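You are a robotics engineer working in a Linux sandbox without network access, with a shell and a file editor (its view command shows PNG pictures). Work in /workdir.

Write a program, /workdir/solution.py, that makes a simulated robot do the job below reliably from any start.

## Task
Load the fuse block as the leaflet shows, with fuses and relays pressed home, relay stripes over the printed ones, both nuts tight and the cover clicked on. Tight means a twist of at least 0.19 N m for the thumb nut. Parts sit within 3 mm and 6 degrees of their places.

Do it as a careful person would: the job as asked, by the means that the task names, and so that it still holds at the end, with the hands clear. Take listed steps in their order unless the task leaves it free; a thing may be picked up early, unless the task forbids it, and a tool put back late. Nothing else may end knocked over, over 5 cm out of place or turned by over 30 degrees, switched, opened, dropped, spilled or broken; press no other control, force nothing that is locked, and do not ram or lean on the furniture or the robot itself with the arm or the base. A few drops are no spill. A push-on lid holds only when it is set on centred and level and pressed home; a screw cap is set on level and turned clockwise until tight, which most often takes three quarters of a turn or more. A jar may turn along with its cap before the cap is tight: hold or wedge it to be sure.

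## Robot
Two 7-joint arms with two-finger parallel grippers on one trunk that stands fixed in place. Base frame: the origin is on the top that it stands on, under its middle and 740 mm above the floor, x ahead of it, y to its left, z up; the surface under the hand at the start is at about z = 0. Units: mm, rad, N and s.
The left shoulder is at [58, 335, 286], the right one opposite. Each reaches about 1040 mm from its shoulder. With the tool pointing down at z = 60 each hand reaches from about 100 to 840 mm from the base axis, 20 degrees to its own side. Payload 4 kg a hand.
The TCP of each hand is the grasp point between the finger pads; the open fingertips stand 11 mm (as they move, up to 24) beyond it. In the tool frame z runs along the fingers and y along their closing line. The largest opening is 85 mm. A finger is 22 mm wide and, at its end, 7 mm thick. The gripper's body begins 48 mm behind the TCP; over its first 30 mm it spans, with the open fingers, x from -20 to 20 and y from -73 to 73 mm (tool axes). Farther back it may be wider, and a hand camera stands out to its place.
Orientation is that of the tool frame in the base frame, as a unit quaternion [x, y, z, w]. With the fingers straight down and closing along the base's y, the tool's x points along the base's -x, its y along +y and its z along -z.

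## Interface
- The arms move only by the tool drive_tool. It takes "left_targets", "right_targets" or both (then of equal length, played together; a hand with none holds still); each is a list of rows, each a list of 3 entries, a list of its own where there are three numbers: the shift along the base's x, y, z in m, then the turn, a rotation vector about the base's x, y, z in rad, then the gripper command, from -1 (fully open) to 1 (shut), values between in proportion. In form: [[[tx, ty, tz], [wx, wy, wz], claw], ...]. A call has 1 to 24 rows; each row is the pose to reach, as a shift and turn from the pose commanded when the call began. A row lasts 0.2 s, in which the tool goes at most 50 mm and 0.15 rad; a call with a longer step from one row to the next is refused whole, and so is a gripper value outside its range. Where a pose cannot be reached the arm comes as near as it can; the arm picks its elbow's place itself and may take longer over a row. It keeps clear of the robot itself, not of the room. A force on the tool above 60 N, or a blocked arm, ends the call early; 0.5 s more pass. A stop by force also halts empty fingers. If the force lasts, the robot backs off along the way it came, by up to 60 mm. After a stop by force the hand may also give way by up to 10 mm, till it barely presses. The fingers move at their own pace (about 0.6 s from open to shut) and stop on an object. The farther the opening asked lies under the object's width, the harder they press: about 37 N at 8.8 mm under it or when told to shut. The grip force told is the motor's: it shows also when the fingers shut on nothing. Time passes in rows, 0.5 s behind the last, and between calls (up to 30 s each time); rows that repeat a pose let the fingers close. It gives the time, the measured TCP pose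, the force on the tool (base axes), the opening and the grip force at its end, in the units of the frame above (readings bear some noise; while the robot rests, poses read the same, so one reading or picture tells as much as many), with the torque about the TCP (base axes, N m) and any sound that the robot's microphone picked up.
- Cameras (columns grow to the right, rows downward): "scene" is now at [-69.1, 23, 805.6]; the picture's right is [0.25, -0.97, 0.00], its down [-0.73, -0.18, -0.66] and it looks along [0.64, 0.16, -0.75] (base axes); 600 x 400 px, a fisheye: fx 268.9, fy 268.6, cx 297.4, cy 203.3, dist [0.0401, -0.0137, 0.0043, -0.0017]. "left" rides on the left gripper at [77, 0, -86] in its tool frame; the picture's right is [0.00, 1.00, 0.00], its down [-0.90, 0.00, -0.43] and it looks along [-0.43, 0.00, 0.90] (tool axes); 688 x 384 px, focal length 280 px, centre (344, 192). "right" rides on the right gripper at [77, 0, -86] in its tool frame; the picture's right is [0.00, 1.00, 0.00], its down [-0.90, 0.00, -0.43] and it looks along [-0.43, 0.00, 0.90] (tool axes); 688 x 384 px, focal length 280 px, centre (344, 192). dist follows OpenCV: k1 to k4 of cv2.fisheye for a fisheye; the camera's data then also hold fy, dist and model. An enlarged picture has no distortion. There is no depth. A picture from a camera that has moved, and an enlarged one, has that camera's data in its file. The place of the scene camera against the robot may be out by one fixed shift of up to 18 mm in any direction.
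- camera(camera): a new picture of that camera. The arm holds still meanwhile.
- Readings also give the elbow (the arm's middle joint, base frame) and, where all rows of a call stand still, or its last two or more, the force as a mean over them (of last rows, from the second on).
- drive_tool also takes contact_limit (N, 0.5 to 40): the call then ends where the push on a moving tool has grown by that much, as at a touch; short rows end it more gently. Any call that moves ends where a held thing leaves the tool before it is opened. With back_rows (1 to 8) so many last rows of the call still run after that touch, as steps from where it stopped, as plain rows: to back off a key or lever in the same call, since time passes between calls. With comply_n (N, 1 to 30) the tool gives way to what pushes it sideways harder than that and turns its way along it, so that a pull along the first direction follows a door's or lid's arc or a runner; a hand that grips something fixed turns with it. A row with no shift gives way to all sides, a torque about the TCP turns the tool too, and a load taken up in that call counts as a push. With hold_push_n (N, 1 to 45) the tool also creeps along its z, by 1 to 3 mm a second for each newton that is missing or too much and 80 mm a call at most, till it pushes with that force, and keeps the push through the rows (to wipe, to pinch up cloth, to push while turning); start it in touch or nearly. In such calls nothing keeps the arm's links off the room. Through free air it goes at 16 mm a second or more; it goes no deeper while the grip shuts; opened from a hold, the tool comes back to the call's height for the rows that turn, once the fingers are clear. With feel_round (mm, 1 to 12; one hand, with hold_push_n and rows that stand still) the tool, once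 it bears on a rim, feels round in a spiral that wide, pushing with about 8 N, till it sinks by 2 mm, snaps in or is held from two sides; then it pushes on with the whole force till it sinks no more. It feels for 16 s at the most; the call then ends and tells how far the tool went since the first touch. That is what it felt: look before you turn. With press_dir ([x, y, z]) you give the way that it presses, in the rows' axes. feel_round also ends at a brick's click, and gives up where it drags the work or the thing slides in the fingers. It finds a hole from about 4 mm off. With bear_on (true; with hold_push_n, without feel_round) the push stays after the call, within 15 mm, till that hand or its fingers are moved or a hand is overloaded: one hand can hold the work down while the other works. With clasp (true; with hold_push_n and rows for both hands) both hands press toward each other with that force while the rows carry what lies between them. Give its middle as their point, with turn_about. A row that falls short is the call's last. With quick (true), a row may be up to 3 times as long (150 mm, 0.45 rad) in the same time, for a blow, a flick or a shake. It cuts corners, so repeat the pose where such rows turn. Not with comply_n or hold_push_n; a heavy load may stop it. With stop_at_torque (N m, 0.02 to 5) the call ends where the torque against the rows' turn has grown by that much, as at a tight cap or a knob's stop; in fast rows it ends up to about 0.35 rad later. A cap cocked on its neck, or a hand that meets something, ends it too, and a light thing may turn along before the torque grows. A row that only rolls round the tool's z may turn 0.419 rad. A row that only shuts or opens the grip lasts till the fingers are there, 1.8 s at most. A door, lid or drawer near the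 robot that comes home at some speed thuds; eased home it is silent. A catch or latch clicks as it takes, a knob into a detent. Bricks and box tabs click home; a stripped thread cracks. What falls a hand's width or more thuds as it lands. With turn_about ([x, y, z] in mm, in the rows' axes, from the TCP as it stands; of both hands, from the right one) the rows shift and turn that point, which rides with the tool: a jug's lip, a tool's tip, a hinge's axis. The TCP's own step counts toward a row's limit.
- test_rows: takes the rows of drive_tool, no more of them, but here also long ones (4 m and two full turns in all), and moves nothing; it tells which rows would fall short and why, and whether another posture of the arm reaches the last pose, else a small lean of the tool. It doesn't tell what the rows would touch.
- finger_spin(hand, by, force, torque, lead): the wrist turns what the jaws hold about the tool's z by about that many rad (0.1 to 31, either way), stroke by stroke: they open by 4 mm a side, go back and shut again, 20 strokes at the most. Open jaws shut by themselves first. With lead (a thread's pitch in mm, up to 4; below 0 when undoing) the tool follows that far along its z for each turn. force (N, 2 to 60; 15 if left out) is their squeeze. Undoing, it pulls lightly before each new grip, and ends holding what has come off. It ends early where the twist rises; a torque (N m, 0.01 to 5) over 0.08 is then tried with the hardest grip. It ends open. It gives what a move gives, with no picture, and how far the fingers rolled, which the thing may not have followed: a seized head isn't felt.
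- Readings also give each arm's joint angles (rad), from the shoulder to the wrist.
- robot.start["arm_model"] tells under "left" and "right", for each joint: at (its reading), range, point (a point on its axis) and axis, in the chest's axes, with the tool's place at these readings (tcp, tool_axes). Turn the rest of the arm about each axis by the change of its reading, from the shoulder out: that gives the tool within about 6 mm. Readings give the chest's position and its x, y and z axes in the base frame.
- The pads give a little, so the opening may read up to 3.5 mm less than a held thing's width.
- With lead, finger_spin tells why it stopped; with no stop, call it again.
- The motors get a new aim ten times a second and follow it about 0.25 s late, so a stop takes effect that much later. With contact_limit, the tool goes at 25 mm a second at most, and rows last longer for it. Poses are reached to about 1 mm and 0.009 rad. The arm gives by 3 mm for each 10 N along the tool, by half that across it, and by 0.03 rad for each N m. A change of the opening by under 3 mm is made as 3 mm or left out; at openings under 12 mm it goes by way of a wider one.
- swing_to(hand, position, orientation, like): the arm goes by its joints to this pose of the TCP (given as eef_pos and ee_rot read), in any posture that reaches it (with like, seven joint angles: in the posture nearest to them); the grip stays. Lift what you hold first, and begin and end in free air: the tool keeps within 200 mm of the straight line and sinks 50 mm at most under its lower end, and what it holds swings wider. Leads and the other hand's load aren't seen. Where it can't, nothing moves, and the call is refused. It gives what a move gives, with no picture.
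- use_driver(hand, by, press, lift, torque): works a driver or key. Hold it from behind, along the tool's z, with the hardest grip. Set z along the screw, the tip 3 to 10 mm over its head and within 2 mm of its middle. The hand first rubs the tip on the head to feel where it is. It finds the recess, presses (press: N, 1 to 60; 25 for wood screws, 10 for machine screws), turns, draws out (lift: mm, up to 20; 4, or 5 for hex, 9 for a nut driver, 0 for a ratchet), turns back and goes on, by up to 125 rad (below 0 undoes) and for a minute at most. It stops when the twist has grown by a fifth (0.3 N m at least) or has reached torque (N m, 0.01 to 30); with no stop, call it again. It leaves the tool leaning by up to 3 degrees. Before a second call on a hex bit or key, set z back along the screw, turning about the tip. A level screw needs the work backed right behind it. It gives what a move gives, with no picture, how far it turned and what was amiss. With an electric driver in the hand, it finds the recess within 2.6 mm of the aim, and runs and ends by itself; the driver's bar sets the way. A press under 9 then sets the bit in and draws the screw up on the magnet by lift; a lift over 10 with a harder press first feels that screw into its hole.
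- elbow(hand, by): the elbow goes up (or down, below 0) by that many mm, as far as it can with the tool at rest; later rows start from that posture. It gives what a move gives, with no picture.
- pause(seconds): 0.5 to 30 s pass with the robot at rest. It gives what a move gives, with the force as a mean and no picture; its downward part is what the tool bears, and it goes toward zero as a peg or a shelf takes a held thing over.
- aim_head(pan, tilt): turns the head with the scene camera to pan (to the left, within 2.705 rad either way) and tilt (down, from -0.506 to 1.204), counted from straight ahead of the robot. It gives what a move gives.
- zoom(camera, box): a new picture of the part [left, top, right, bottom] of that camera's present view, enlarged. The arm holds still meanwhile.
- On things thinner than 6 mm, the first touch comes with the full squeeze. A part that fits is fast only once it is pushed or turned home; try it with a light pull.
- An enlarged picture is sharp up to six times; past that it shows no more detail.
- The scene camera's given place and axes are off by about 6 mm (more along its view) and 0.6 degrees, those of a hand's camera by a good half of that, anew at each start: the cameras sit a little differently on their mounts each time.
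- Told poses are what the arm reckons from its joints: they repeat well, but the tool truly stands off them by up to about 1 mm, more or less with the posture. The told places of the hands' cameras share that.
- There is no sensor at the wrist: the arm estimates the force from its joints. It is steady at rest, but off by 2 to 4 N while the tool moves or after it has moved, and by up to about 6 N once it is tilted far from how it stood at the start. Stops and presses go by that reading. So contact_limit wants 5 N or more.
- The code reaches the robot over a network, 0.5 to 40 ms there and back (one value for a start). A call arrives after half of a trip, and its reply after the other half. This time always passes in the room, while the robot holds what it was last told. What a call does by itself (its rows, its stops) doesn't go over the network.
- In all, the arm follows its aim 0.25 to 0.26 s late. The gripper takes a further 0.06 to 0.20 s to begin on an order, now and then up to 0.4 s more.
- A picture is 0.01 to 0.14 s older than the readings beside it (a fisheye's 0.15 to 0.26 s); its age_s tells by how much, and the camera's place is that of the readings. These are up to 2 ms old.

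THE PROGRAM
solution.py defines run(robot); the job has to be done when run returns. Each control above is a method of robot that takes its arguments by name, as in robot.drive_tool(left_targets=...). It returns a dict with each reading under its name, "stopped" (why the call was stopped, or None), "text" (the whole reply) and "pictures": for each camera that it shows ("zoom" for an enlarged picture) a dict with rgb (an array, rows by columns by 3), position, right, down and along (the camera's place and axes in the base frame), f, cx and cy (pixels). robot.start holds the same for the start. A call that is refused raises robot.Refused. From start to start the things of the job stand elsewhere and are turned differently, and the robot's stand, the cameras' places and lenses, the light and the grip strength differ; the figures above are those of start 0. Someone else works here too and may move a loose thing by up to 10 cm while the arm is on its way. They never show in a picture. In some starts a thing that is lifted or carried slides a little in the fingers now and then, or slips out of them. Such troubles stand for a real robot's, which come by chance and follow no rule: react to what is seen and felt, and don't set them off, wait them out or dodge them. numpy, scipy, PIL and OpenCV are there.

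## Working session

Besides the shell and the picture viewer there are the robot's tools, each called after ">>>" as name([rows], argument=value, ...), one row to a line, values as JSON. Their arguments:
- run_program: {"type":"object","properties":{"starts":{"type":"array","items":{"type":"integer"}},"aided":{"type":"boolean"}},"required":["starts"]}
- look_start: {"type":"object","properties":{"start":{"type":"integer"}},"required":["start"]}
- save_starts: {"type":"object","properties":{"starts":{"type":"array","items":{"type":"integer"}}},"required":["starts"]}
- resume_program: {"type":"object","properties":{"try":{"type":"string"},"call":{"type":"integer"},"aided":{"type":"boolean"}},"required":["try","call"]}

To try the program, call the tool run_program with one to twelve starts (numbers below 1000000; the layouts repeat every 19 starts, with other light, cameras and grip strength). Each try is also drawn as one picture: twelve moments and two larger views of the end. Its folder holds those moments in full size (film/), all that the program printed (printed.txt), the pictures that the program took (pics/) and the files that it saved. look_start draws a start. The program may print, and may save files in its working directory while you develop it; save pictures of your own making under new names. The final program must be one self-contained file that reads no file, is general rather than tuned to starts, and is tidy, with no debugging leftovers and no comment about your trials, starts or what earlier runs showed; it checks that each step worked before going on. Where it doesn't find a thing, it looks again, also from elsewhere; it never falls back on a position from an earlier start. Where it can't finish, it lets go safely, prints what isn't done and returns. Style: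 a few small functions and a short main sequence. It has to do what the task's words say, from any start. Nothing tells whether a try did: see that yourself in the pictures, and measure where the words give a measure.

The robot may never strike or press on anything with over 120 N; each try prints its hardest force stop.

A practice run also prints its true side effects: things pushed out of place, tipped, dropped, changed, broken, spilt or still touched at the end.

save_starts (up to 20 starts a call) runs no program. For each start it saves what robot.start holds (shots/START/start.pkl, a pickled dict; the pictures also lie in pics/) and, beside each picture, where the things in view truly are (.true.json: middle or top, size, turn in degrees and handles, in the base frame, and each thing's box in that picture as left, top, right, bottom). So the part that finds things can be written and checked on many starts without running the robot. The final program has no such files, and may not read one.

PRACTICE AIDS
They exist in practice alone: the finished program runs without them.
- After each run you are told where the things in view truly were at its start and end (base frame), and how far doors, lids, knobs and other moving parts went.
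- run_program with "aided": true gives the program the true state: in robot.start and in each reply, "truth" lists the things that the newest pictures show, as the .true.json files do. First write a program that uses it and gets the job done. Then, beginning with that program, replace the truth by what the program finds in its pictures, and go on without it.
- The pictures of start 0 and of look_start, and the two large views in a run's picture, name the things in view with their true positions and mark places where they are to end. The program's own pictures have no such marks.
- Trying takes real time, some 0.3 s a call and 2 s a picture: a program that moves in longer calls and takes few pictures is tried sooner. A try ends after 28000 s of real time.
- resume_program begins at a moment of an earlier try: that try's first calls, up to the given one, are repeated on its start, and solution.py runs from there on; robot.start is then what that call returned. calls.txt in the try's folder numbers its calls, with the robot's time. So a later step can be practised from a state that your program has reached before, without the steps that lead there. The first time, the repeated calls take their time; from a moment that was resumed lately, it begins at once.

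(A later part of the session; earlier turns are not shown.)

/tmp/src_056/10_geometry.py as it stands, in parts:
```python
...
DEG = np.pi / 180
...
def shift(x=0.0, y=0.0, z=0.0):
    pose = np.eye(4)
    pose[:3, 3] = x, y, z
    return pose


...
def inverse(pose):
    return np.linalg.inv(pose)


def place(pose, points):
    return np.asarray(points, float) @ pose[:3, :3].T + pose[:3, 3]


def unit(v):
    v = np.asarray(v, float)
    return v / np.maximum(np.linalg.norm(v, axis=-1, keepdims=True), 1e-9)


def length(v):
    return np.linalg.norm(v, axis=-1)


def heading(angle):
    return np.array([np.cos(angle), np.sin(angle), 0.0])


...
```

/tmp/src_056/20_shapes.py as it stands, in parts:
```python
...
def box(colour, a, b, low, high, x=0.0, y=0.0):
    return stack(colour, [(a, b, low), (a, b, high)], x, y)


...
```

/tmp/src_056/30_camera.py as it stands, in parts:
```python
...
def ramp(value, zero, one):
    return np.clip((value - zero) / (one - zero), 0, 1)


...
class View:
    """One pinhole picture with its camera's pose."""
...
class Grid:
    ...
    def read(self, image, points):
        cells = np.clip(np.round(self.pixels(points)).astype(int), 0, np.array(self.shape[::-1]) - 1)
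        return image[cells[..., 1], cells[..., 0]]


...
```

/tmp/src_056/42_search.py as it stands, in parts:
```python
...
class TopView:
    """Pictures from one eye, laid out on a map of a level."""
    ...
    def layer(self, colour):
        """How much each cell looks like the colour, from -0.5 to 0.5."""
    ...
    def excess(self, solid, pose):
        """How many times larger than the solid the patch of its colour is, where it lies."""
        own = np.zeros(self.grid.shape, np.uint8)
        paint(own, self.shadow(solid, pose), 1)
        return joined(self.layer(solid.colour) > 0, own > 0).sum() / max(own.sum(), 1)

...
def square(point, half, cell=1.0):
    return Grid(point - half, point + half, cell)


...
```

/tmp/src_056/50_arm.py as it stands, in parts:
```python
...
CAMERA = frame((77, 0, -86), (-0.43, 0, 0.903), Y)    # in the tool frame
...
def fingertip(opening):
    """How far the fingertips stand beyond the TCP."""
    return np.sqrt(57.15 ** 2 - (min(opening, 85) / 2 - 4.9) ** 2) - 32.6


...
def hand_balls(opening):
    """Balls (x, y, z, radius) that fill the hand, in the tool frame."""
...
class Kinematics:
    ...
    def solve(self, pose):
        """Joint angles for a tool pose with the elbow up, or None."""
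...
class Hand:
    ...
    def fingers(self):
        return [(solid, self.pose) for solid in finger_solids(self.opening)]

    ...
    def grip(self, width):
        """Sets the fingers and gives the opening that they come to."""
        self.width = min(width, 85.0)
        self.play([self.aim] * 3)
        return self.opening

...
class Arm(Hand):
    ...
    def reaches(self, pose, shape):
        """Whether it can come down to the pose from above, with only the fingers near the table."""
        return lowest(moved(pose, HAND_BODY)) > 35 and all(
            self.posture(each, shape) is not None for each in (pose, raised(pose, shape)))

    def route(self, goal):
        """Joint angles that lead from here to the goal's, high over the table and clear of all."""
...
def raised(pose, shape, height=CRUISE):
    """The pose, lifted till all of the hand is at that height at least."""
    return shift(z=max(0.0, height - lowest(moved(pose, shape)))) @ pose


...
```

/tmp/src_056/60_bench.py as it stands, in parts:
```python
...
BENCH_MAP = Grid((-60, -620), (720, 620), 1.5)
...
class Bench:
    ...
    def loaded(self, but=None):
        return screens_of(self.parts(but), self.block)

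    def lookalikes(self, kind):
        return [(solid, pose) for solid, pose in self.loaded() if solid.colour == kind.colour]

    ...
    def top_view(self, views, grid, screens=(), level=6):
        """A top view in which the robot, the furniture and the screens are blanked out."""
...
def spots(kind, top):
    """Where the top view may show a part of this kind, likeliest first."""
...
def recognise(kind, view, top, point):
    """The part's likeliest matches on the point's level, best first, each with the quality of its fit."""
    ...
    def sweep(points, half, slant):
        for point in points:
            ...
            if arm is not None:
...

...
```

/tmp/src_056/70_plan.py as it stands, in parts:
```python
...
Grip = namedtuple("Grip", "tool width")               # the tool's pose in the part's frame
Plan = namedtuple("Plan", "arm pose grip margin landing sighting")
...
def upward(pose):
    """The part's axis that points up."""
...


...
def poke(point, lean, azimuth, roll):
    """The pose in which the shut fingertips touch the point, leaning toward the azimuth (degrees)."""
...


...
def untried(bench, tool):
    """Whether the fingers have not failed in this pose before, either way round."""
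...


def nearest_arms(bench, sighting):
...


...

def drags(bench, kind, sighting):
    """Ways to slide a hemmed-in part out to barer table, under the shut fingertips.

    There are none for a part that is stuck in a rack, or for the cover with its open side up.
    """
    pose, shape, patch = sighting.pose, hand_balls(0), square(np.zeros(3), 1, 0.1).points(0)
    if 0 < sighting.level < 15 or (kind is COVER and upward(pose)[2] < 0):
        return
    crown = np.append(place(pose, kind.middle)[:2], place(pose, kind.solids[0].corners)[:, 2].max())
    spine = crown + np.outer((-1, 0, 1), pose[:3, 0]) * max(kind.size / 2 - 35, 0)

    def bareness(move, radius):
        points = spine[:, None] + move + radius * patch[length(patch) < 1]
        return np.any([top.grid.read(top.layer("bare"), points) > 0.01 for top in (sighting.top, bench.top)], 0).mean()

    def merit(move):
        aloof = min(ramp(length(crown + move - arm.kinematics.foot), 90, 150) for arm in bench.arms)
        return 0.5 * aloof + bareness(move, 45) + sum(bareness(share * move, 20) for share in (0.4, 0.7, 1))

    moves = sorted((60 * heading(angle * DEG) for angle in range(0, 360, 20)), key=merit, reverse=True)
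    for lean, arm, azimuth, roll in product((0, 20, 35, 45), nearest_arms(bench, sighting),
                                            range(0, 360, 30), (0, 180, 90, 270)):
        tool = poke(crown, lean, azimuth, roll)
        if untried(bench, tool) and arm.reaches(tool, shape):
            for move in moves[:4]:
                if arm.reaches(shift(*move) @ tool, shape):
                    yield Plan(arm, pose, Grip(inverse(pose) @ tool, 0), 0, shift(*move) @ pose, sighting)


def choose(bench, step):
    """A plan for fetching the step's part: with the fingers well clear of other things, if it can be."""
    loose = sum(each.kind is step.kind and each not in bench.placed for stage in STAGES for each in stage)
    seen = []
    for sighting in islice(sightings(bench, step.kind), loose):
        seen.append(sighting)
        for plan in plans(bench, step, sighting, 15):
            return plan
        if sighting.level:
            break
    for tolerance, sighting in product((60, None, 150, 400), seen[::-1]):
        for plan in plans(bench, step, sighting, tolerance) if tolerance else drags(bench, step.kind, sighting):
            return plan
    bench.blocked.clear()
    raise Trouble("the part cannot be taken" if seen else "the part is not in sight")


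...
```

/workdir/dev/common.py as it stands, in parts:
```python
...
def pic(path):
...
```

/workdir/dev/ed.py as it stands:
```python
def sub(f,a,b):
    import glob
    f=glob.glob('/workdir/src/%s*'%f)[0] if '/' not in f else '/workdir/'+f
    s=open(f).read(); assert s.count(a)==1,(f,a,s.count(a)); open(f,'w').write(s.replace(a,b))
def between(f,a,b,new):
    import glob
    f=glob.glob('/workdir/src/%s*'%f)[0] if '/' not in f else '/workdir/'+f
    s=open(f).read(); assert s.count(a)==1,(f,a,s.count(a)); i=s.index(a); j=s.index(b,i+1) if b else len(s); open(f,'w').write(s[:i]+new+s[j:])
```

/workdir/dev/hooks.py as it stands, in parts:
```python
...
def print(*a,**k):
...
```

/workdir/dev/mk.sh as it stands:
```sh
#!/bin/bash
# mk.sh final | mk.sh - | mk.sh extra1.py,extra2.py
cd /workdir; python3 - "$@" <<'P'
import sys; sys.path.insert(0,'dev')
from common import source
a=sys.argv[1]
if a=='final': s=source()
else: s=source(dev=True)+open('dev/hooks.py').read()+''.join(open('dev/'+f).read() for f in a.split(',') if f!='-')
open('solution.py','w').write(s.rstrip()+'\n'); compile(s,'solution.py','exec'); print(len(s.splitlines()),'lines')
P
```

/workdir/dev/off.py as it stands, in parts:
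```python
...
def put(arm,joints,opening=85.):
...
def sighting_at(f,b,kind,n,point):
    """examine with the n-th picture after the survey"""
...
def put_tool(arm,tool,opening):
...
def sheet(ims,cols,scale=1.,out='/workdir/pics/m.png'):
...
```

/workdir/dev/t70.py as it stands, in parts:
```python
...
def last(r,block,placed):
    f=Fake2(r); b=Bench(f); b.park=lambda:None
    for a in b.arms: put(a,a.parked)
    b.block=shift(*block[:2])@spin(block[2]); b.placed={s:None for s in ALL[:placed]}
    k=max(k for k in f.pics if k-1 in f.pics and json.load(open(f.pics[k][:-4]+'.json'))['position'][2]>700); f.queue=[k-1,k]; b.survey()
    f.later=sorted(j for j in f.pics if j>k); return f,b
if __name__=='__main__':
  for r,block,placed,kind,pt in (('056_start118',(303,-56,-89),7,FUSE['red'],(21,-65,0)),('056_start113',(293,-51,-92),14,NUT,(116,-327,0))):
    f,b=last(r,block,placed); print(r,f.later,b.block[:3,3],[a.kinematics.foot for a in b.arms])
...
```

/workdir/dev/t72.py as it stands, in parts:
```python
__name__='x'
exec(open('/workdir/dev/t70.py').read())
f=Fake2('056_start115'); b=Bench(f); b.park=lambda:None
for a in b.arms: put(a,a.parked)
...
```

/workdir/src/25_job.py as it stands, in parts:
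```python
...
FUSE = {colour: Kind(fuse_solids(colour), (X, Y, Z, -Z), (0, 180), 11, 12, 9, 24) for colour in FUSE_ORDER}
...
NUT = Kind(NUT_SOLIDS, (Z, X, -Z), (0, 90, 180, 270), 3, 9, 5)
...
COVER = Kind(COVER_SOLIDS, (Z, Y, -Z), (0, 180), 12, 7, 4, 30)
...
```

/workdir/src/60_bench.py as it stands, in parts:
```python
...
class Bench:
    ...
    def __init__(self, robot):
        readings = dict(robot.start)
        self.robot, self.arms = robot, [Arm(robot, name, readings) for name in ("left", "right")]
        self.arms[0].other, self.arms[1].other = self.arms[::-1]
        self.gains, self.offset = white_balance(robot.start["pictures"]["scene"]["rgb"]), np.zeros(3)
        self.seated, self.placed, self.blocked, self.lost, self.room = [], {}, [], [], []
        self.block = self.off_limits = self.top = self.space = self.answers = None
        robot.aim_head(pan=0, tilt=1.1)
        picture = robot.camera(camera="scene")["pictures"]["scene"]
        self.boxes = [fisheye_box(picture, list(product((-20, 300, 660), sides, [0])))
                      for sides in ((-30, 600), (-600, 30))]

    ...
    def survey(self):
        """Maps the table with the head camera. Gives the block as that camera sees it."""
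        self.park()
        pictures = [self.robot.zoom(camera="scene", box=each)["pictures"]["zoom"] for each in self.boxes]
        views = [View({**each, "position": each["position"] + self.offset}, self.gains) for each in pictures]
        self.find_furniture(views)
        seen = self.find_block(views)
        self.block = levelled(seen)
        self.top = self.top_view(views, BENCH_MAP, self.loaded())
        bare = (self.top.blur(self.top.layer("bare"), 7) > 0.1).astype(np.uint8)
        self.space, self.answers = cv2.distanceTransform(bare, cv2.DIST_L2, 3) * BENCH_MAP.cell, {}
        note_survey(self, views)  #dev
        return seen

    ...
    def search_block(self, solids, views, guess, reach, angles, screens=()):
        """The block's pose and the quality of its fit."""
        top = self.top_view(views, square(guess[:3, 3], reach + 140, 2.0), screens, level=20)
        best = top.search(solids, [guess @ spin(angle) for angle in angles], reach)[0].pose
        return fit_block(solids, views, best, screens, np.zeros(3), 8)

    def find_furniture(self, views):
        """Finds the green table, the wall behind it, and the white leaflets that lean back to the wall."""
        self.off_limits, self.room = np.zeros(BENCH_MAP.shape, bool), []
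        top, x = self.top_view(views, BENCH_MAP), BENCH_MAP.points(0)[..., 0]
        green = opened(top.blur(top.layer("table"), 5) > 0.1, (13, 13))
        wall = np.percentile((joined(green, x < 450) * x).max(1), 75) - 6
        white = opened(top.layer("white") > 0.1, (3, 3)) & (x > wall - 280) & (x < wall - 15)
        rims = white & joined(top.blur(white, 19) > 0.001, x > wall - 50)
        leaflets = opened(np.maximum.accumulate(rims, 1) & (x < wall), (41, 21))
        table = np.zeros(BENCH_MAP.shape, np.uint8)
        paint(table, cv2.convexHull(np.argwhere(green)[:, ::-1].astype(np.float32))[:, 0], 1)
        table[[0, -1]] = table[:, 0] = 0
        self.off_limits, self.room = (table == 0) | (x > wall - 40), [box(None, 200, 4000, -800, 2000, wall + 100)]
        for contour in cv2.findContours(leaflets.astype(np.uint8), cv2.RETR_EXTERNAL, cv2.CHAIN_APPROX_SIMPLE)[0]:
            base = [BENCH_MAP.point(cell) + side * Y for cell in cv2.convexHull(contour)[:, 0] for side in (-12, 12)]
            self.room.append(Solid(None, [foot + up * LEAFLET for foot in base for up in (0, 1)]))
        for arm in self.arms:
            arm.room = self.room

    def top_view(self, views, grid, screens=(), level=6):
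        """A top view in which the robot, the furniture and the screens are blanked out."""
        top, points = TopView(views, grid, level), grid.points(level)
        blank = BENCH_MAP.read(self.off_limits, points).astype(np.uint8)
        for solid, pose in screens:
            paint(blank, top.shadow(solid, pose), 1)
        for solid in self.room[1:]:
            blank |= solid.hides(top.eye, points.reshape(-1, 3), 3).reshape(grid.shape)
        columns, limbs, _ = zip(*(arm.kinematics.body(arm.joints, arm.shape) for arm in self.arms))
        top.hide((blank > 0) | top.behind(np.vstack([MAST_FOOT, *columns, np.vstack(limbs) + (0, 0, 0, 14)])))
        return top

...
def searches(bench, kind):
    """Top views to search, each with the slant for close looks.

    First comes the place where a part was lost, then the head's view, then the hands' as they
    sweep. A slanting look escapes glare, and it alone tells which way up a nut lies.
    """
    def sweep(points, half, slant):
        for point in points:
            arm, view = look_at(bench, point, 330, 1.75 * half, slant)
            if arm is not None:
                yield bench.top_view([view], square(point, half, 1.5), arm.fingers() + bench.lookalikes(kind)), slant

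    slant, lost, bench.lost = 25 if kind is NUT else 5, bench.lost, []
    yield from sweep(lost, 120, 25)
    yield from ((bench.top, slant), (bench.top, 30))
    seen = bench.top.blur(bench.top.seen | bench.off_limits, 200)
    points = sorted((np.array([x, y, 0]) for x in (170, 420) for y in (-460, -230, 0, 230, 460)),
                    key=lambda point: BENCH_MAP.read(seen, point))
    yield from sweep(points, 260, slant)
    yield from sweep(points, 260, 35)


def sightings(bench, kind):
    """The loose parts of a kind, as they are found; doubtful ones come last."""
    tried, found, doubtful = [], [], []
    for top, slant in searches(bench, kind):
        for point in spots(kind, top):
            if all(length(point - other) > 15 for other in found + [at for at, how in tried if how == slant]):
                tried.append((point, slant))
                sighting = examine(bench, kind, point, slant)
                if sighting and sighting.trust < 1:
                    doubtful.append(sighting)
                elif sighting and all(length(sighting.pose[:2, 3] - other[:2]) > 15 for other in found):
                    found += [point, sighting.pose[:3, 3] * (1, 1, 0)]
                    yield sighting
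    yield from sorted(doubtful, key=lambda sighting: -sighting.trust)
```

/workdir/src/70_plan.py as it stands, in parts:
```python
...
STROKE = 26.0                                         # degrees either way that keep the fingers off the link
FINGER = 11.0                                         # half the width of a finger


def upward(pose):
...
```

View /workdir/pics/m.png

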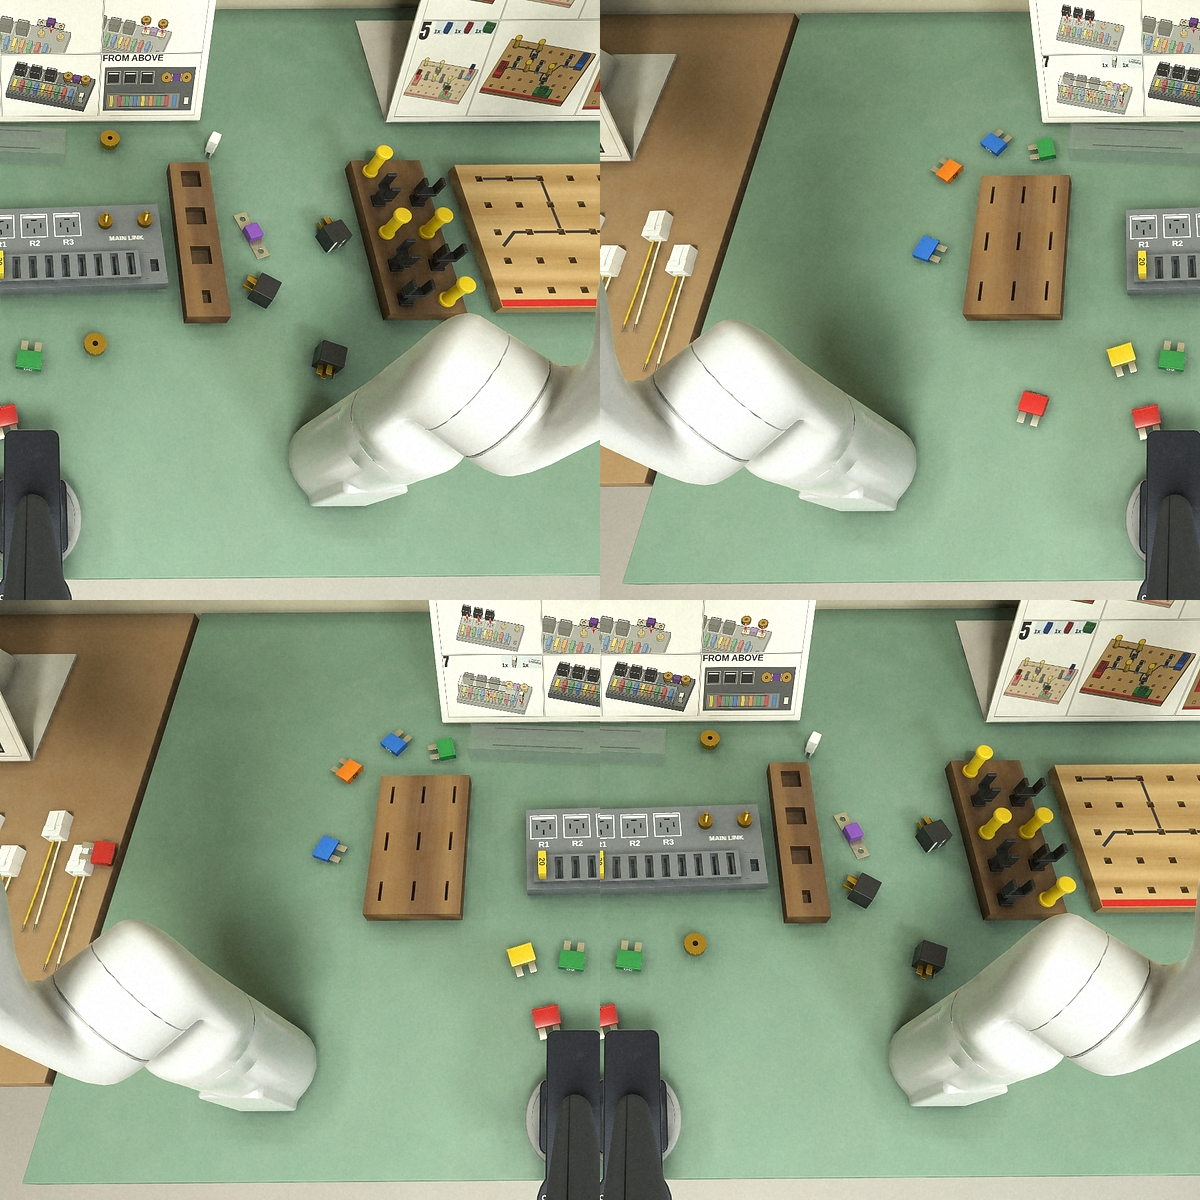

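```bash
cd /workdir && PYTHONPATH=dev python3 - <<'P'
from ed import *
between('70','def drags(bench, kind, sighting):','def choose(bench, step):','''def ways_out(bench, kind, sighting, feet):
    """Moves that slide a part to barer table and away from the robot's feet, best first."""
    middle, patch = place(sighting.pose, kind.middle), square(np.zeros(3), 1, 0.1).points(0)
    spine = middle + np.outer((-1, 0, 1), sighting.pose[:3, 0]) * max(kind.size / 2 - 35, 0)

    def bareness(move, radius):
        points = spine[:, None] + move + radius * patch[length(patch) < 1]
        return np.any([top.grid.read(top.layer("bare"), points) > 0.01 for top in (sighting.top, bench.top)], 0).mean()

    def merit(move):
        aloof = ramp(length(middle + move - feet).min(), 90, 150)
        return 0.5 * aloof + bareness(move, 45) + sum(bareness(share * move, 20) for share in (0.4, 0.7, 1))

    return sorted((60 * heading(angle * DEG) for angle in range(0, 360, 20)), key=merit, reverse=True)


def drags(bench, kind, sighting):
    """Ways to slide a hemmed-in part out, under the shut fingertips.

    A part that lies against one of the robot's feet is pressed near its outer edge. There is
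    no way for a part that is stuck in a rack, or for the cover with its open side up.
    """
    pose, feet = sighting.pose, np.array([np.zeros(3)] + [arm.kinematics.foot for arm in bench.arms])
    if 0 < sighting.level < 15 or (kind is COVER and upward(pose)[2] < 0):
        return
    crown = np.append(place(pose, kind.middle)[:2], place(pose, kind.solids[0].corners)[:, 2].max())
    outward, moves = unit(min((crown - feet) * (1, 1, 0), key=length)), ways_out(bench, kind, sighting, feet)
    for out, lean, arm, roll, azimuth in product((0, 5, 9), (0, 20, 35, 45, 55), nearest_arms(bench, sighting),
                                                 (90, 270, 0, 180), range(0, 360, 30)):
        tool, shape = poke(crown + out * outward, lean, azimuth, roll), hand_balls(0) - (0, 0, 0, 6 * (out > 5))
        if untried(bench, tool) and arm.reaches(tool, shape):
            for move in moves[:4]:
                if all(arm.reaches(shift(*share * move) @ tool, shape) for share in (0.3, 1)):
                    yield Plan(arm, pose, Grip(inverse(pose) @ tool, 0), 0, shift(*move) @ pose, sighting)


''')
sub('60','self.block = self.off_limits = self.top','self.block = self.outside = self.off_limits = self.top')
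sub('60','''        top, x = self.top_view(views, BENCH_MAP), BENCH_MAP.points(0)[..., 0]
''','''        top, (x, y, _) = self.top_view(views, BENCH_MAP), np.moveaxis(BENCH_MAP.points(0), -1, 0)
''')
sub('60','''        table[[0, -1]] = table[:, 0] = 0
        self.off_limits, self.room = (table == 0) | (x > wall - 40), [box(None, 200, 4000, -800, 2000, wall + 100)]
''','''        self.outside = (x == x.min()) | (x > wall - 40) | (y == y.min()) | (y == y.max())
        self.off_limits, self.room = self.outside | (table == 0), [box(None, 200, 4000, -800, 2000, wall + 100)]
''')
sub('60','''    sweep. A slanting look escapes glare, and it alone tells which way up a nut lies.
''','''    sweep, at last also beyond the table's end. A slanting look escapes glare, and it alone tells
    which way up a nut lies.
''')
sub('60','''    yield from sweep(points, 260, 35)
''','''    bench.off_limits = bench.outside
    yield from sweep(points, 260, 35)
''')
sub('60','''    """The loose parts of a kind, as they are found; doubtful ones come last."""
    tried, found, doubtful = [], [], []
''','''    """The loose parts of a kind, as they are found; doubtful ones come last."""
    def doubt(sighting):
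        misses = sum(length((tool - sighting.pose)[:2, 3]) < kind.size for tool in bench.blocked)
        return 0.1 * misses - sighting.trust

    tried, found, doubtful = [], [], []
''')
sub('60','sorted(doubtful, key=lambda sighting: -sighting.trust)','sorted(doubtful, key=doubt)')
P
sed -n '/^def between/,/^$/p' dev/ed.py; grep -n "def choose" src/70_plan.py
cat > dev/t73.py <<'P'
__name__='x'
exec(open('/workdir/dev/t70.py').read())
for r,block,placed,kind,pt in (('056_start118',(303,-56,-89),7,FUSE['red'],(21,-65,0)),('056_start113',(293,-51,-92),14,NUT,(116,-327,0))):
    f,b=last(r,block,placed); s=sighting_at(f,b,kind,-1,pt)
    for a in b.arms: put(a,a.parked)
    for n in range(6):
        t=time.process_time(); p=next(drags(b,kind,s),None)
        if p is None: print('none'); break
        tool=p.pose@p.grip.tool; b.blocked.append(tool)
        print(p.arm.name,'tip',place(tool,fingertip(0)*Z).round(1),'z',tool[:3,2].round(2),'x',tool[:3,0].round(2),'move',(p.landing-p.pose)[:3,3].round(),'cpu',round(time.process_time()-t,1))
        arm=p.arm; put(arm,arm.parked,0)
        try: print('  route',len(arm.route(arm.kinematics.solve(raised(shift(z=55)@tool,arm.shape)))))
        except Trouble as e: print('  ',e)
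        put(arm,arm.parked)
P
python3 dev/t73.py
```

```text
def between(f,a,b,new):
    import glob
    f=glob.glob('/workdir/src/%s*'%f)[0] if '/' not in f else '/workdir/'+f
    s=open(f).read(); assert s.count(a)==1,(f,a,s.count(a)); i=s.index(a); j=s.index(b,i+1) if b else len(s); open(f,'w').write(s[:i]+new+s[j:])
212:def choose(bench, step):
find 0.77
examine q 0.86 [ 16.  -58.7   4.6] [1. 0. 0.] 411.133056640625 0.6331943 True
right tip [ 12.  -58.7  15. ] z [-0.82  0.   -0.57] x [-0. -1. -0.] move [ 10. -59.   0.] cpu 0.5
  route 2
right tip [ 19.5 -56.7  15. ] z [ 0.71  0.41 -0.57] x [-0.5   0.87  0.  ] move [ 10. -59.   0.] cpu 0.6
  route 8
left tip [ 12.5 -56.7  15. ] z [-0.71  0.41 -0.57] x [-0.5  -0.87 -0.  ] move [ 56. -21.   0.] cpu 0.6
  route 2
left tip [ 12.4 -60.6  13.3] z [-0.5   0.29 -0.82] x [-0.5  -0.87 -0.  ] move [ 10. -59.   0.] cpu 1.1
  route 3
left tip [ 10.6 -59.6  17.1] z [-0.61  0.35 -0.71] x [-0.61  0.35  0.71] move [ 10. -59.   0.] cpu 1.4
  route 3
left tip [ 18.4 -60.8  11.7] z [ 0.    0.34 -0.94] x [-1.  0. -0.] move [ 56. -21.   0.] cpu 1.8
  route 3
find 0.77
examine q 0.87 [ 116.9 -327.4   13. ] [1. 0. 0.] 126.1912841796875 0.41374192 True
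right tip [ 123.4 -331.3   30.9] z [-0.35 -0.61 -0.71] x [ 0.87 -0.5   0.  ] move [60.  0.  0.] cpu 1.0
  route 2
right tip [ 123.4 -322.8   30.9] z [-0.35  0.61 -0.71] x [-0.87 -0.5  -0.  ] move [60.  0.  0.] cpu 1.1
  route 1
right tip [ 121.9 -327.    31.7] z [-0.82  0.   -0.57] x [ 0. -1. -0.] move [60.  0.  0.] cpu 1.3
  route 1
right tip [ 122.4 -329.    31.7] z [-0.71 -0.41 -0.57] x [ 0.5  -0.87 -0.  ] move [60.  0.  0.] cpu 1.4
  route 2
right tip [ 122.4 -325.    31.7] z [-0.71  0.41 -0.57] x [-0.5  -0.87 -0.  ] move [60.  0.  0.] cpu 1.5
  route 1
none
```

```bash
cd /workdir && PYTHONPATH=dev python3 - <<'P'
from ed import *
sub('70','''    for out, lean, arm, roll, azimuth in product((0, 5, 9), (0, 20, 35, 45, 55), nearest_arms(bench, sighting),
                                                 (90, 270, 0, 180), range(0, 360, 30)):
''','''    for (out, lean), arm, roll, azimuth in product(TOUCHES, nearest_arms(bench, sighting),
                                                   (90, 270, 0, 180), range(0, 360, 30)):
''')
sub('70','''FINGER = 11.0                                         # half the width of a finger
''','''FINGER = 11.0                                         # half the width of a finger
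TOUCHES = [(0, 0), (0, 20), (0, 35), (5, 20), (5, 35), (5, 45), (9, 45), (9, 55)]    # mm off centre, degrees of lean
''')
P
python3 dev/t73.py | grep -v route
cat > dev/t74.py <<'P'
__name__='x'
exec(open('/workdir/dev/t70.py').read())
f,b=last('056_start115',(319,-56,-88),7); kind=FUSE['red']
print((b.off_limits!=b.outside).mean(), b.outside.mean())
b.off_limits=b.outside; ims=[]
for k in f.later:
    p=pic(f.pics[k]); pos,al=np.array(p['position']),np.array(p['along']); pt=pos-al*pos[2]/al[2]
    if pt[1]>400:
        arm=b.arms[0]; v=View(p,arm.gains); put_tool(arm,v.told@inverse(CAMERA),85.); print(k,pos.round(),pt.round())
        c=np.array([170 if pt[0]<300 else 420,460,0.])
        top=b.top_view([v],square(c,260,1.5),arm.fingers()+b.lookalikes(kind)); spots(kind,top); ims.append(p['rgb'])
sheet(ims,2,1)
P
python3 dev/t74.py
```

```text
find 0.77
examine q 0.86 [ 16.  -58.7   4.6] [1. 0. 0.] 411.133056640625 0.6331943 True
left tip [ 12.4 -60.6  13.3] z [-0.5   0.29 -0.82] x [-0.5  -0.87 -0.  ] move [ 10. -59.   0.] cpu 0.7
right tip [ 21.6 -61.   14.2] z [ 0.61  0.35 -0.71] x [-0.5   0.87 -0.  ] move [-10. -59.   0.] cpu 0.8
left tip [ 10.6 -59.6  17.1] z [-0.61  0.35 -0.71] x [-0.61  0.35  0.71] move [ 10. -59.   0.] cpu 0.9
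right tip [ 13.4 -67.4  14.2] z [-0.71 -0.   -0.71] x [-0. -1. -0.] move [ 10. -59.   0.] cpu 0.9
right tip [ 25.1 -63.5  17.1] z [ 0.61  0.35 -0.71] x [0.61 0.35 0.71] move [-10. -59.   0.] cpu 1.1
left tip [ 14.9 -65.4  15. ] z [-0.71  0.41 -0.57] x [-0.5  -0.87 -0.  ] move [ 56. -21.   0.] cpu 1.2
find 0.77
examine q 0.87 [ 116.9 -327.4   13. ] [1. 0. 0.] 126.1912841796875 0.41374192 True
right tip [ 123.4 -331.3   30.9] z [-0.35 -0.61 -0.71] x [ 0.87 -0.5   0.  ] move [60.  0.  0.] cpu 0.5
right tip [ 123.4 -322.8   30.9] z [-0.35  0.61 -0.71] x [-0.87 -0.5  -0.  ] move [60.  0.  0.] cpu 0.5
right tip [ 121.9 -327.    31.7] z [-0.82  0.   -0.57] x [ 0. -1. -0.] move [60.  0.  0.] cpu 0.7
right tip [ 122.4 -329.    31.7] z [-0.71 -0.41 -0.57] x [ 0.5  -0.87 -0.  ] move [60.  0.  0.] cpu 0.7
right tip [ 122.4 -325.    31.7] z [-0.71  0.41 -0.57] x [-0.5  -0.87 -0.  ] move [60.  0.  0.] cpu 0.8
none
find 0.78
0.056143614547483955 0.06380801785880383
1175 [199. 461. 329.] [169. 461.   0.]
spots 156@324,591
```

View /workdir/pics/m.png

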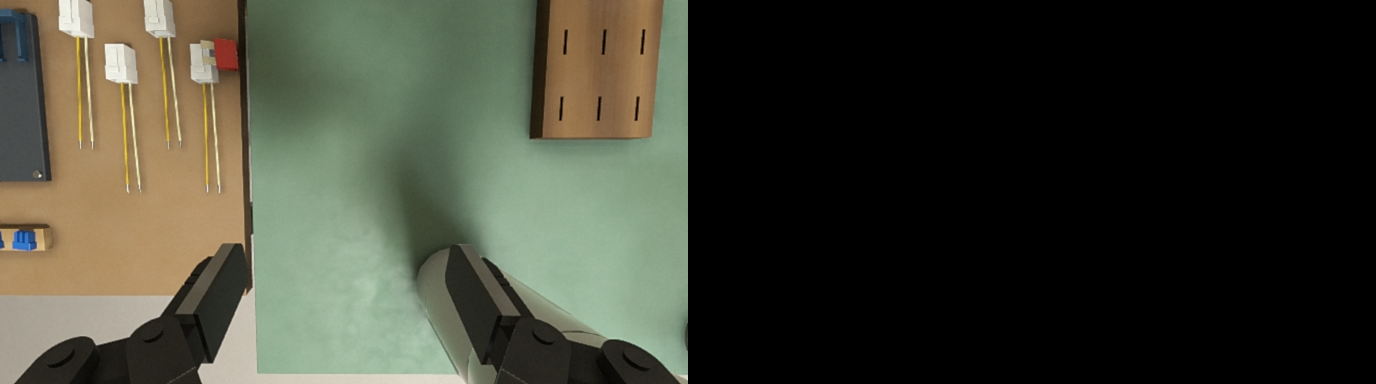

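```bash
cd /workdir && cat > dev/t75.py <<'P'
__name__='x'
exec(open('/workdir/dev/t70.py').read())
f,b=last('056_start115',(319,-56,-88),7); ims=[]
for k in f.later:
    p=pic(f.pics[k]); pos,al=np.array(p['position']),np.array(p['along']); pt=pos-al*pos[2]/al[2]; print(k,pos.round(),pt.round()); ims.append(p['rgb'])
sheet(ims,3,0.7)
ks=sorted(f.pics); sv=[k for k in ks if k-1 in f.pics and pic(f.pics[k])['position'][2]>700]
print([(k,sum(k<j<n for j in ks)-1) for k,n in zip(sv,sv[1:]+[9999])])
P
python3 dev/t75.py
```

```text
find 0.78
1175 [199. 461. 329.] [169. 461.   0.]
1180 [ 197. -460.  328.] [ 168. -460.    0.]
1183 [ 252. -590.  225.] [ 233. -590.    0.]
1186 [ 138. -582.  170.] [ 312. -581.    0.]
1188 [ 176. -581.  198.] [ 378. -580.    0.]
[(8, 10), (48, 3), (99, 5), (157, 2), (180, 3), (212, 4), (264, 4), (317, 4), (397, 3), (442, 5), (528, 4), (581, 4), (637, 23), (759, 5), (782, 4), (806, 4), (829, 5), (855, 5), (882, 4), (906, 5), (932, 4), (991, 5), (1018, 5), (1044, 5), (1070, 5), (1093, 5), (1119, 5), (1146, 5), (1172, 4)]
```

View /workdir/pics/m.png

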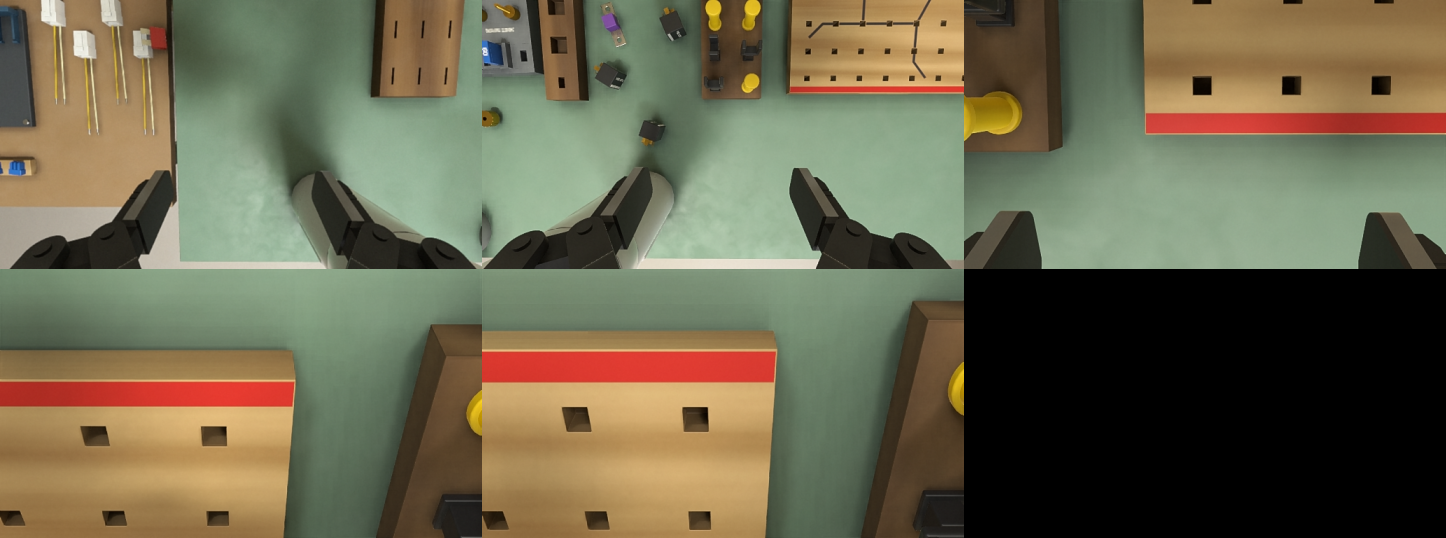

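```bash
cd /workdir && sed -n 1,120p src/42_search.py
```

```text
def calibrate(sightings):
    """The camera's error on its mount, from views of the block and its pose as fitted in each."""
    corners = place(shift(z=20), BLOCK[0].corners * (0.7, 0.7, 0))
    seen = [(view.told, view.local(place(pose, corners))) for view, pose in sightings]
    first = sightings[0][1]

    def unpack(values):
        return shift(*values[:3]) @ turn(values[3:6] / 200), shift(*values[6:8]) @ turn(Z * values[8])

    def misses(values):
        error, block = unpack(values)
        apart = [place(told @ error, points) - place(block, corners) for told, points in seen]
        return np.append(apart, values[:6] / 10)

    start = np.append(np.zeros(6), [*first[:2, 3], bearing(first[:, 0])])
    return unpack(least_squares(misses, start, loss="soft_l1").x)


# ---------------------------------------------------------------- searching top views

Match = namedtuple("Match", "score share pose")


class TopView:
    """Pictures from one eye, laid out on a map of a level."""

    def __init__(self, views, grid, z):
        self.grid, self.z, self.eye = grid, z, views[0].eye
        self.rgb, self.seen = np.zeros(grid.shape + (3,), np.float32), np.zeros(grid.shape, bool)
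        for view in views:
            pixels = view.project(grid.points(z))
            new = view.inside(pixels) & ~self.seen
            self.rgb[new], self.seen = sample(view.rgb, pixels)[new], self.seen | new
        self.green, bare = greenness(self.rgb), np.dstack([likeness("bare", self.rgb) + 1e-3] * 3)
        self.rgb *= TABLE * self.blur(bare + 0.004, 70) / self.blur(bare * self.rgb + 0.004 * TABLE, 70)
        self.layers = {}

    def blur(self, image, width):
        return cv2.blur(image.astype(np.float32), (int(width / self.grid.cell) | 1,) * 2)

    def hide(self, cells):
        self.seen, self.layers = self.seen & ~cells, {}

    def veil(self):
        """Where the table looks a little less green than it does round about."""
        green, table = self.blur(self.green, 4), likeness("table", self.rgb) * ramp(self.rgb[..., 1], 80, 105)
        vivid = table * (green > self.blur(green * table, 80) / self.blur(table + 1e-3, 80)) * (green < 0.46) + 1e-4
        return table * ramp(self.blur(green * vivid, 110) / self.blur(vivid, 110) - green, 0.02, 0.045)

    def layer(self, colour):
        """How much each cell looks like the colour, from -0.5 to 0.5."""
        if colour not in self.layers:
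            match = likeness(colour, self.rgb)
            if colour in ("light", "dark"):
                match = np.clip(match - self.blur(match, 9), -0.5, 0.5) + 0.5
            if colour == "clear":
                match = np.maximum(ramp(match, 0.6, 0.9), self.veil())
            self.layers[colour] = ((match - 0.5) * self.seen).astype(np.float32)
        return self.layers[colour]

    def shadow(self, solid, pose):
        """The polygon of cells that a solid covers."""
        rays = place(pose, solid.corners) - self.eye
        cells = self.grid.pixels(self.eye + rays * (self.z - self.eye[2]) / rays[:, 2:])
        return cv2.convexHull(cells.astype(np.float32))[:, 0]

    def behind(self, spheres):
        """The cells that balls hide."""
        rays, ways = unit(self.grid.points(self.z) - self.eye), spheres[:, :3] - self.eye
        rims = np.sqrt(np.maximum(length(ways) ** 2 - spheres[:, 3] ** 2, 0))
        return (np.float32(rays) @ np.float32(ways.T) > np.float32(rims)).any(-1)

    def excess(self, solid, pose):
        """How many times larger than the solid the patch of its colour is, where it lies."""
        own = np.zeros(self.grid.shape, np.uint8)
        paint(own, self.shadow(solid, pose), 1)
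        return joined(self.layer(solid.colour) > 0, own > 0).sum() / max(own.sum(), 1)

    def stencils(self, solids, pose):
        """Masks of the cells that each colour would cover, and the cell of their corner."""
        solids = [s for s in solids if s.colour and s.shows(pose, self.eye)]
        solids.sort(key=lambda s: (s.flat, -length(place(pose, s.corners.mean(0)) - self.eye)))
        shadows = [self.shadow(solid, pose) for solid in solids]
        low, high = np.floor(np.vstack(shadows).min(0)) - 4, np.ceil(np.vstack(shadows).max(0)) + 5
        labels = np.zeros((high - low).astype(int)[::-1], np.uint8)
        colours = ["table"] + sorted({solid.colour for solid in solids})
        for solid, shadow in zip(solids, shadows):
            paint(labels, shadow - low, colours.index(solid.colour))
        masks = {colour: (labels == i).astype(np.float32) for i, colour in enumerate(colours)}
        masks["table"] *= 0.3 * cv2.dilate(1 - masks["table"], np.ones((7, 7)))
        return masks, low

    def search(self, solids, poses, reach):
        """Slides each pose to where the colours match best. Gives the matches, best first."""
        found, cells = [], int(reach / self.grid.cell)
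        for pose in poses:
            masks, low = self.stencils(solids, pose)
            size = np.array(masks["table"].shape[::-1]) + 2 * cells
            scores = sum(cv2.matchTemplate(window(self.layer(colour), low - cells, size), mask, cv2.TM_CCORR)
                         for colour, mask in masks.items())
            _, best, _, where = cv2.minMaxLoc(scores)
            share = 2 * best / sum(mask.sum() for mask in masks.values())
            found.append(Match(best * self.grid.cell ** 2, share,
                               shift(*(np.array(where) - cells) * self.grid.cell) @ pose))
        return sorted(found, key=lambda match: -match.score)


def paint(image, polygon, value):
    cv2.fillConvexPoly(image, np.round(polygon * 16).astype(np.int32), value, shift=4)


def window(image, corner, size):
    move = np.array([[1, 0, -corner[0]], [0, 1, -corner[1]]], float)
    return cv2.warpAffine(image, move, tuple(size.tolist()), flags=cv2.INTER_NEAREST)


def square(point, half, cell=1.0):
    return Grid(point - half, point + half, cell)
```

```bash
cd /workdir && PYTHONPATH=dev python3 - <<'P'
from ed import *
sub('60','self.top = self.top_view(views, BENCH_MAP, self.loaded())','self.top = self.top_view(views, BENCH_MAP, self.loaded(), self.off_limits)')
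sub('60','square(guess[:3, 3], reach + 140, 2.0), screens, level=20)','square(guess[:3, 3], reach + 140, 2.0), screens, self.off_limits, level=20)')
sub('60','''        self.off_limits, self.room = np.zeros(BENCH_MAP.shape, bool), []
''','''        self.room = []
''')
sub('60','''    def top_view(self, views, grid, screens=(), level=6):
        """A top view in which the robot, the furniture and the screens are blanked out."""
        top, points = TopView(views, grid, level), grid.points(level)
        blank = BENCH_MAP.read(self.off_limits, points).astype(np.uint8)
''','''    def top_view(self, views, grid, screens=(), barred=None, level=6):
        """A top view in which the robot, the furniture, the screens and the barred part of the map are blank."""
        top, points = TopView(views, grid, level), grid.points(level)
        blank = np.uint8(np.zeros(grid.shape) if barred is None else BENCH_MAP.read(barred, points))
''')
sub('60','''    def sweep(points, half, slant):
''','''    def sweep(points, half, slant, barred=bench.off_limits):
''')
sub('60','''                yield bench.top_view([view], square(point, half, 1.5), arm.fingers() + bench.lookalikes(kind)), slant
''','''                screens = arm.fingers() + bench.lookalikes(kind)
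                yield bench.top_view([view], square(point, half, 1.5), screens, barred), slant
''')
sub('60','''    bench.off_limits = bench.outside
    yield from sweep(points, 260, 35)
''','''    yield from sweep(points, 260, 35, bench.outside)
''')
P
grep -n "top_view(" src/*.py
cat > dev/t76.py <<'P'
__name__='x'
exec(open('/workdir/dev/t70.py').read())
f,b=last('056_start115',(319,-56,-88),7); kind=FUSE['red']
v=View(pic(f.pics[1183]),b.arms[1].gains); arm=b.arms[1]; put_tool(arm,v.told@inverse(CAMERA),85.); point=np.array([233,-590,0.])
for barred in (b.off_limits,None):
    top=b.top_view([v],square(point,85),arm.fingers(),barred); m,q=recognise(kind,v,top,point)[0]; print(q,m.share,top.excess(kind.solids[0],m.pose))
P
python3 dev/t76.py; python3 dev/t73.py | head -4; dev/mk.sh -
```

```text
src/60_bench.py:54:        self.top = self.top_view(views, BENCH_MAP, self.loaded(), self.off_limits)
src/60_bench.py:74:        top = self.top_view(views, square(guess[:3, 3], reach + 140, 2.0), screens, self.off_limits, level=20)
src/60_bench.py:81:        top, (x, y, _) = self.top_view(views, BENCH_MAP), np.moveaxis(BENCH_MAP.points(0), -1, 0)
src/60_bench.py:97:    def top_view(self, views, grid, screens=(), barred=None, level=6):
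src/60_bench.py:238:    top = bench.top_view([view], square(point, 70 + kind.size / 2), arm.fingers() + bench.lookalikes(kind))
src/60_bench.py:272:                yield bench.top_view([view], square(point, half, 1.5), screens, barred), slant
find 0.78
0.9090909090909091 0.3849253 1.15
0.9090909090909091 0.3849253 2.442857142857143
find 0.77
examine q 0.86 [ 16.  -58.7   4.6] [1. 0. 0.] 411.133056640625 0.6331943 True
left tip [ 12.4 -60.6  13.3] z [-0.5   0.29 -0.82] x [-0.5  -0.87 -0.  ] move [ 10. -59.   0.] cpu 0.6
  route 3
1960 lines
```

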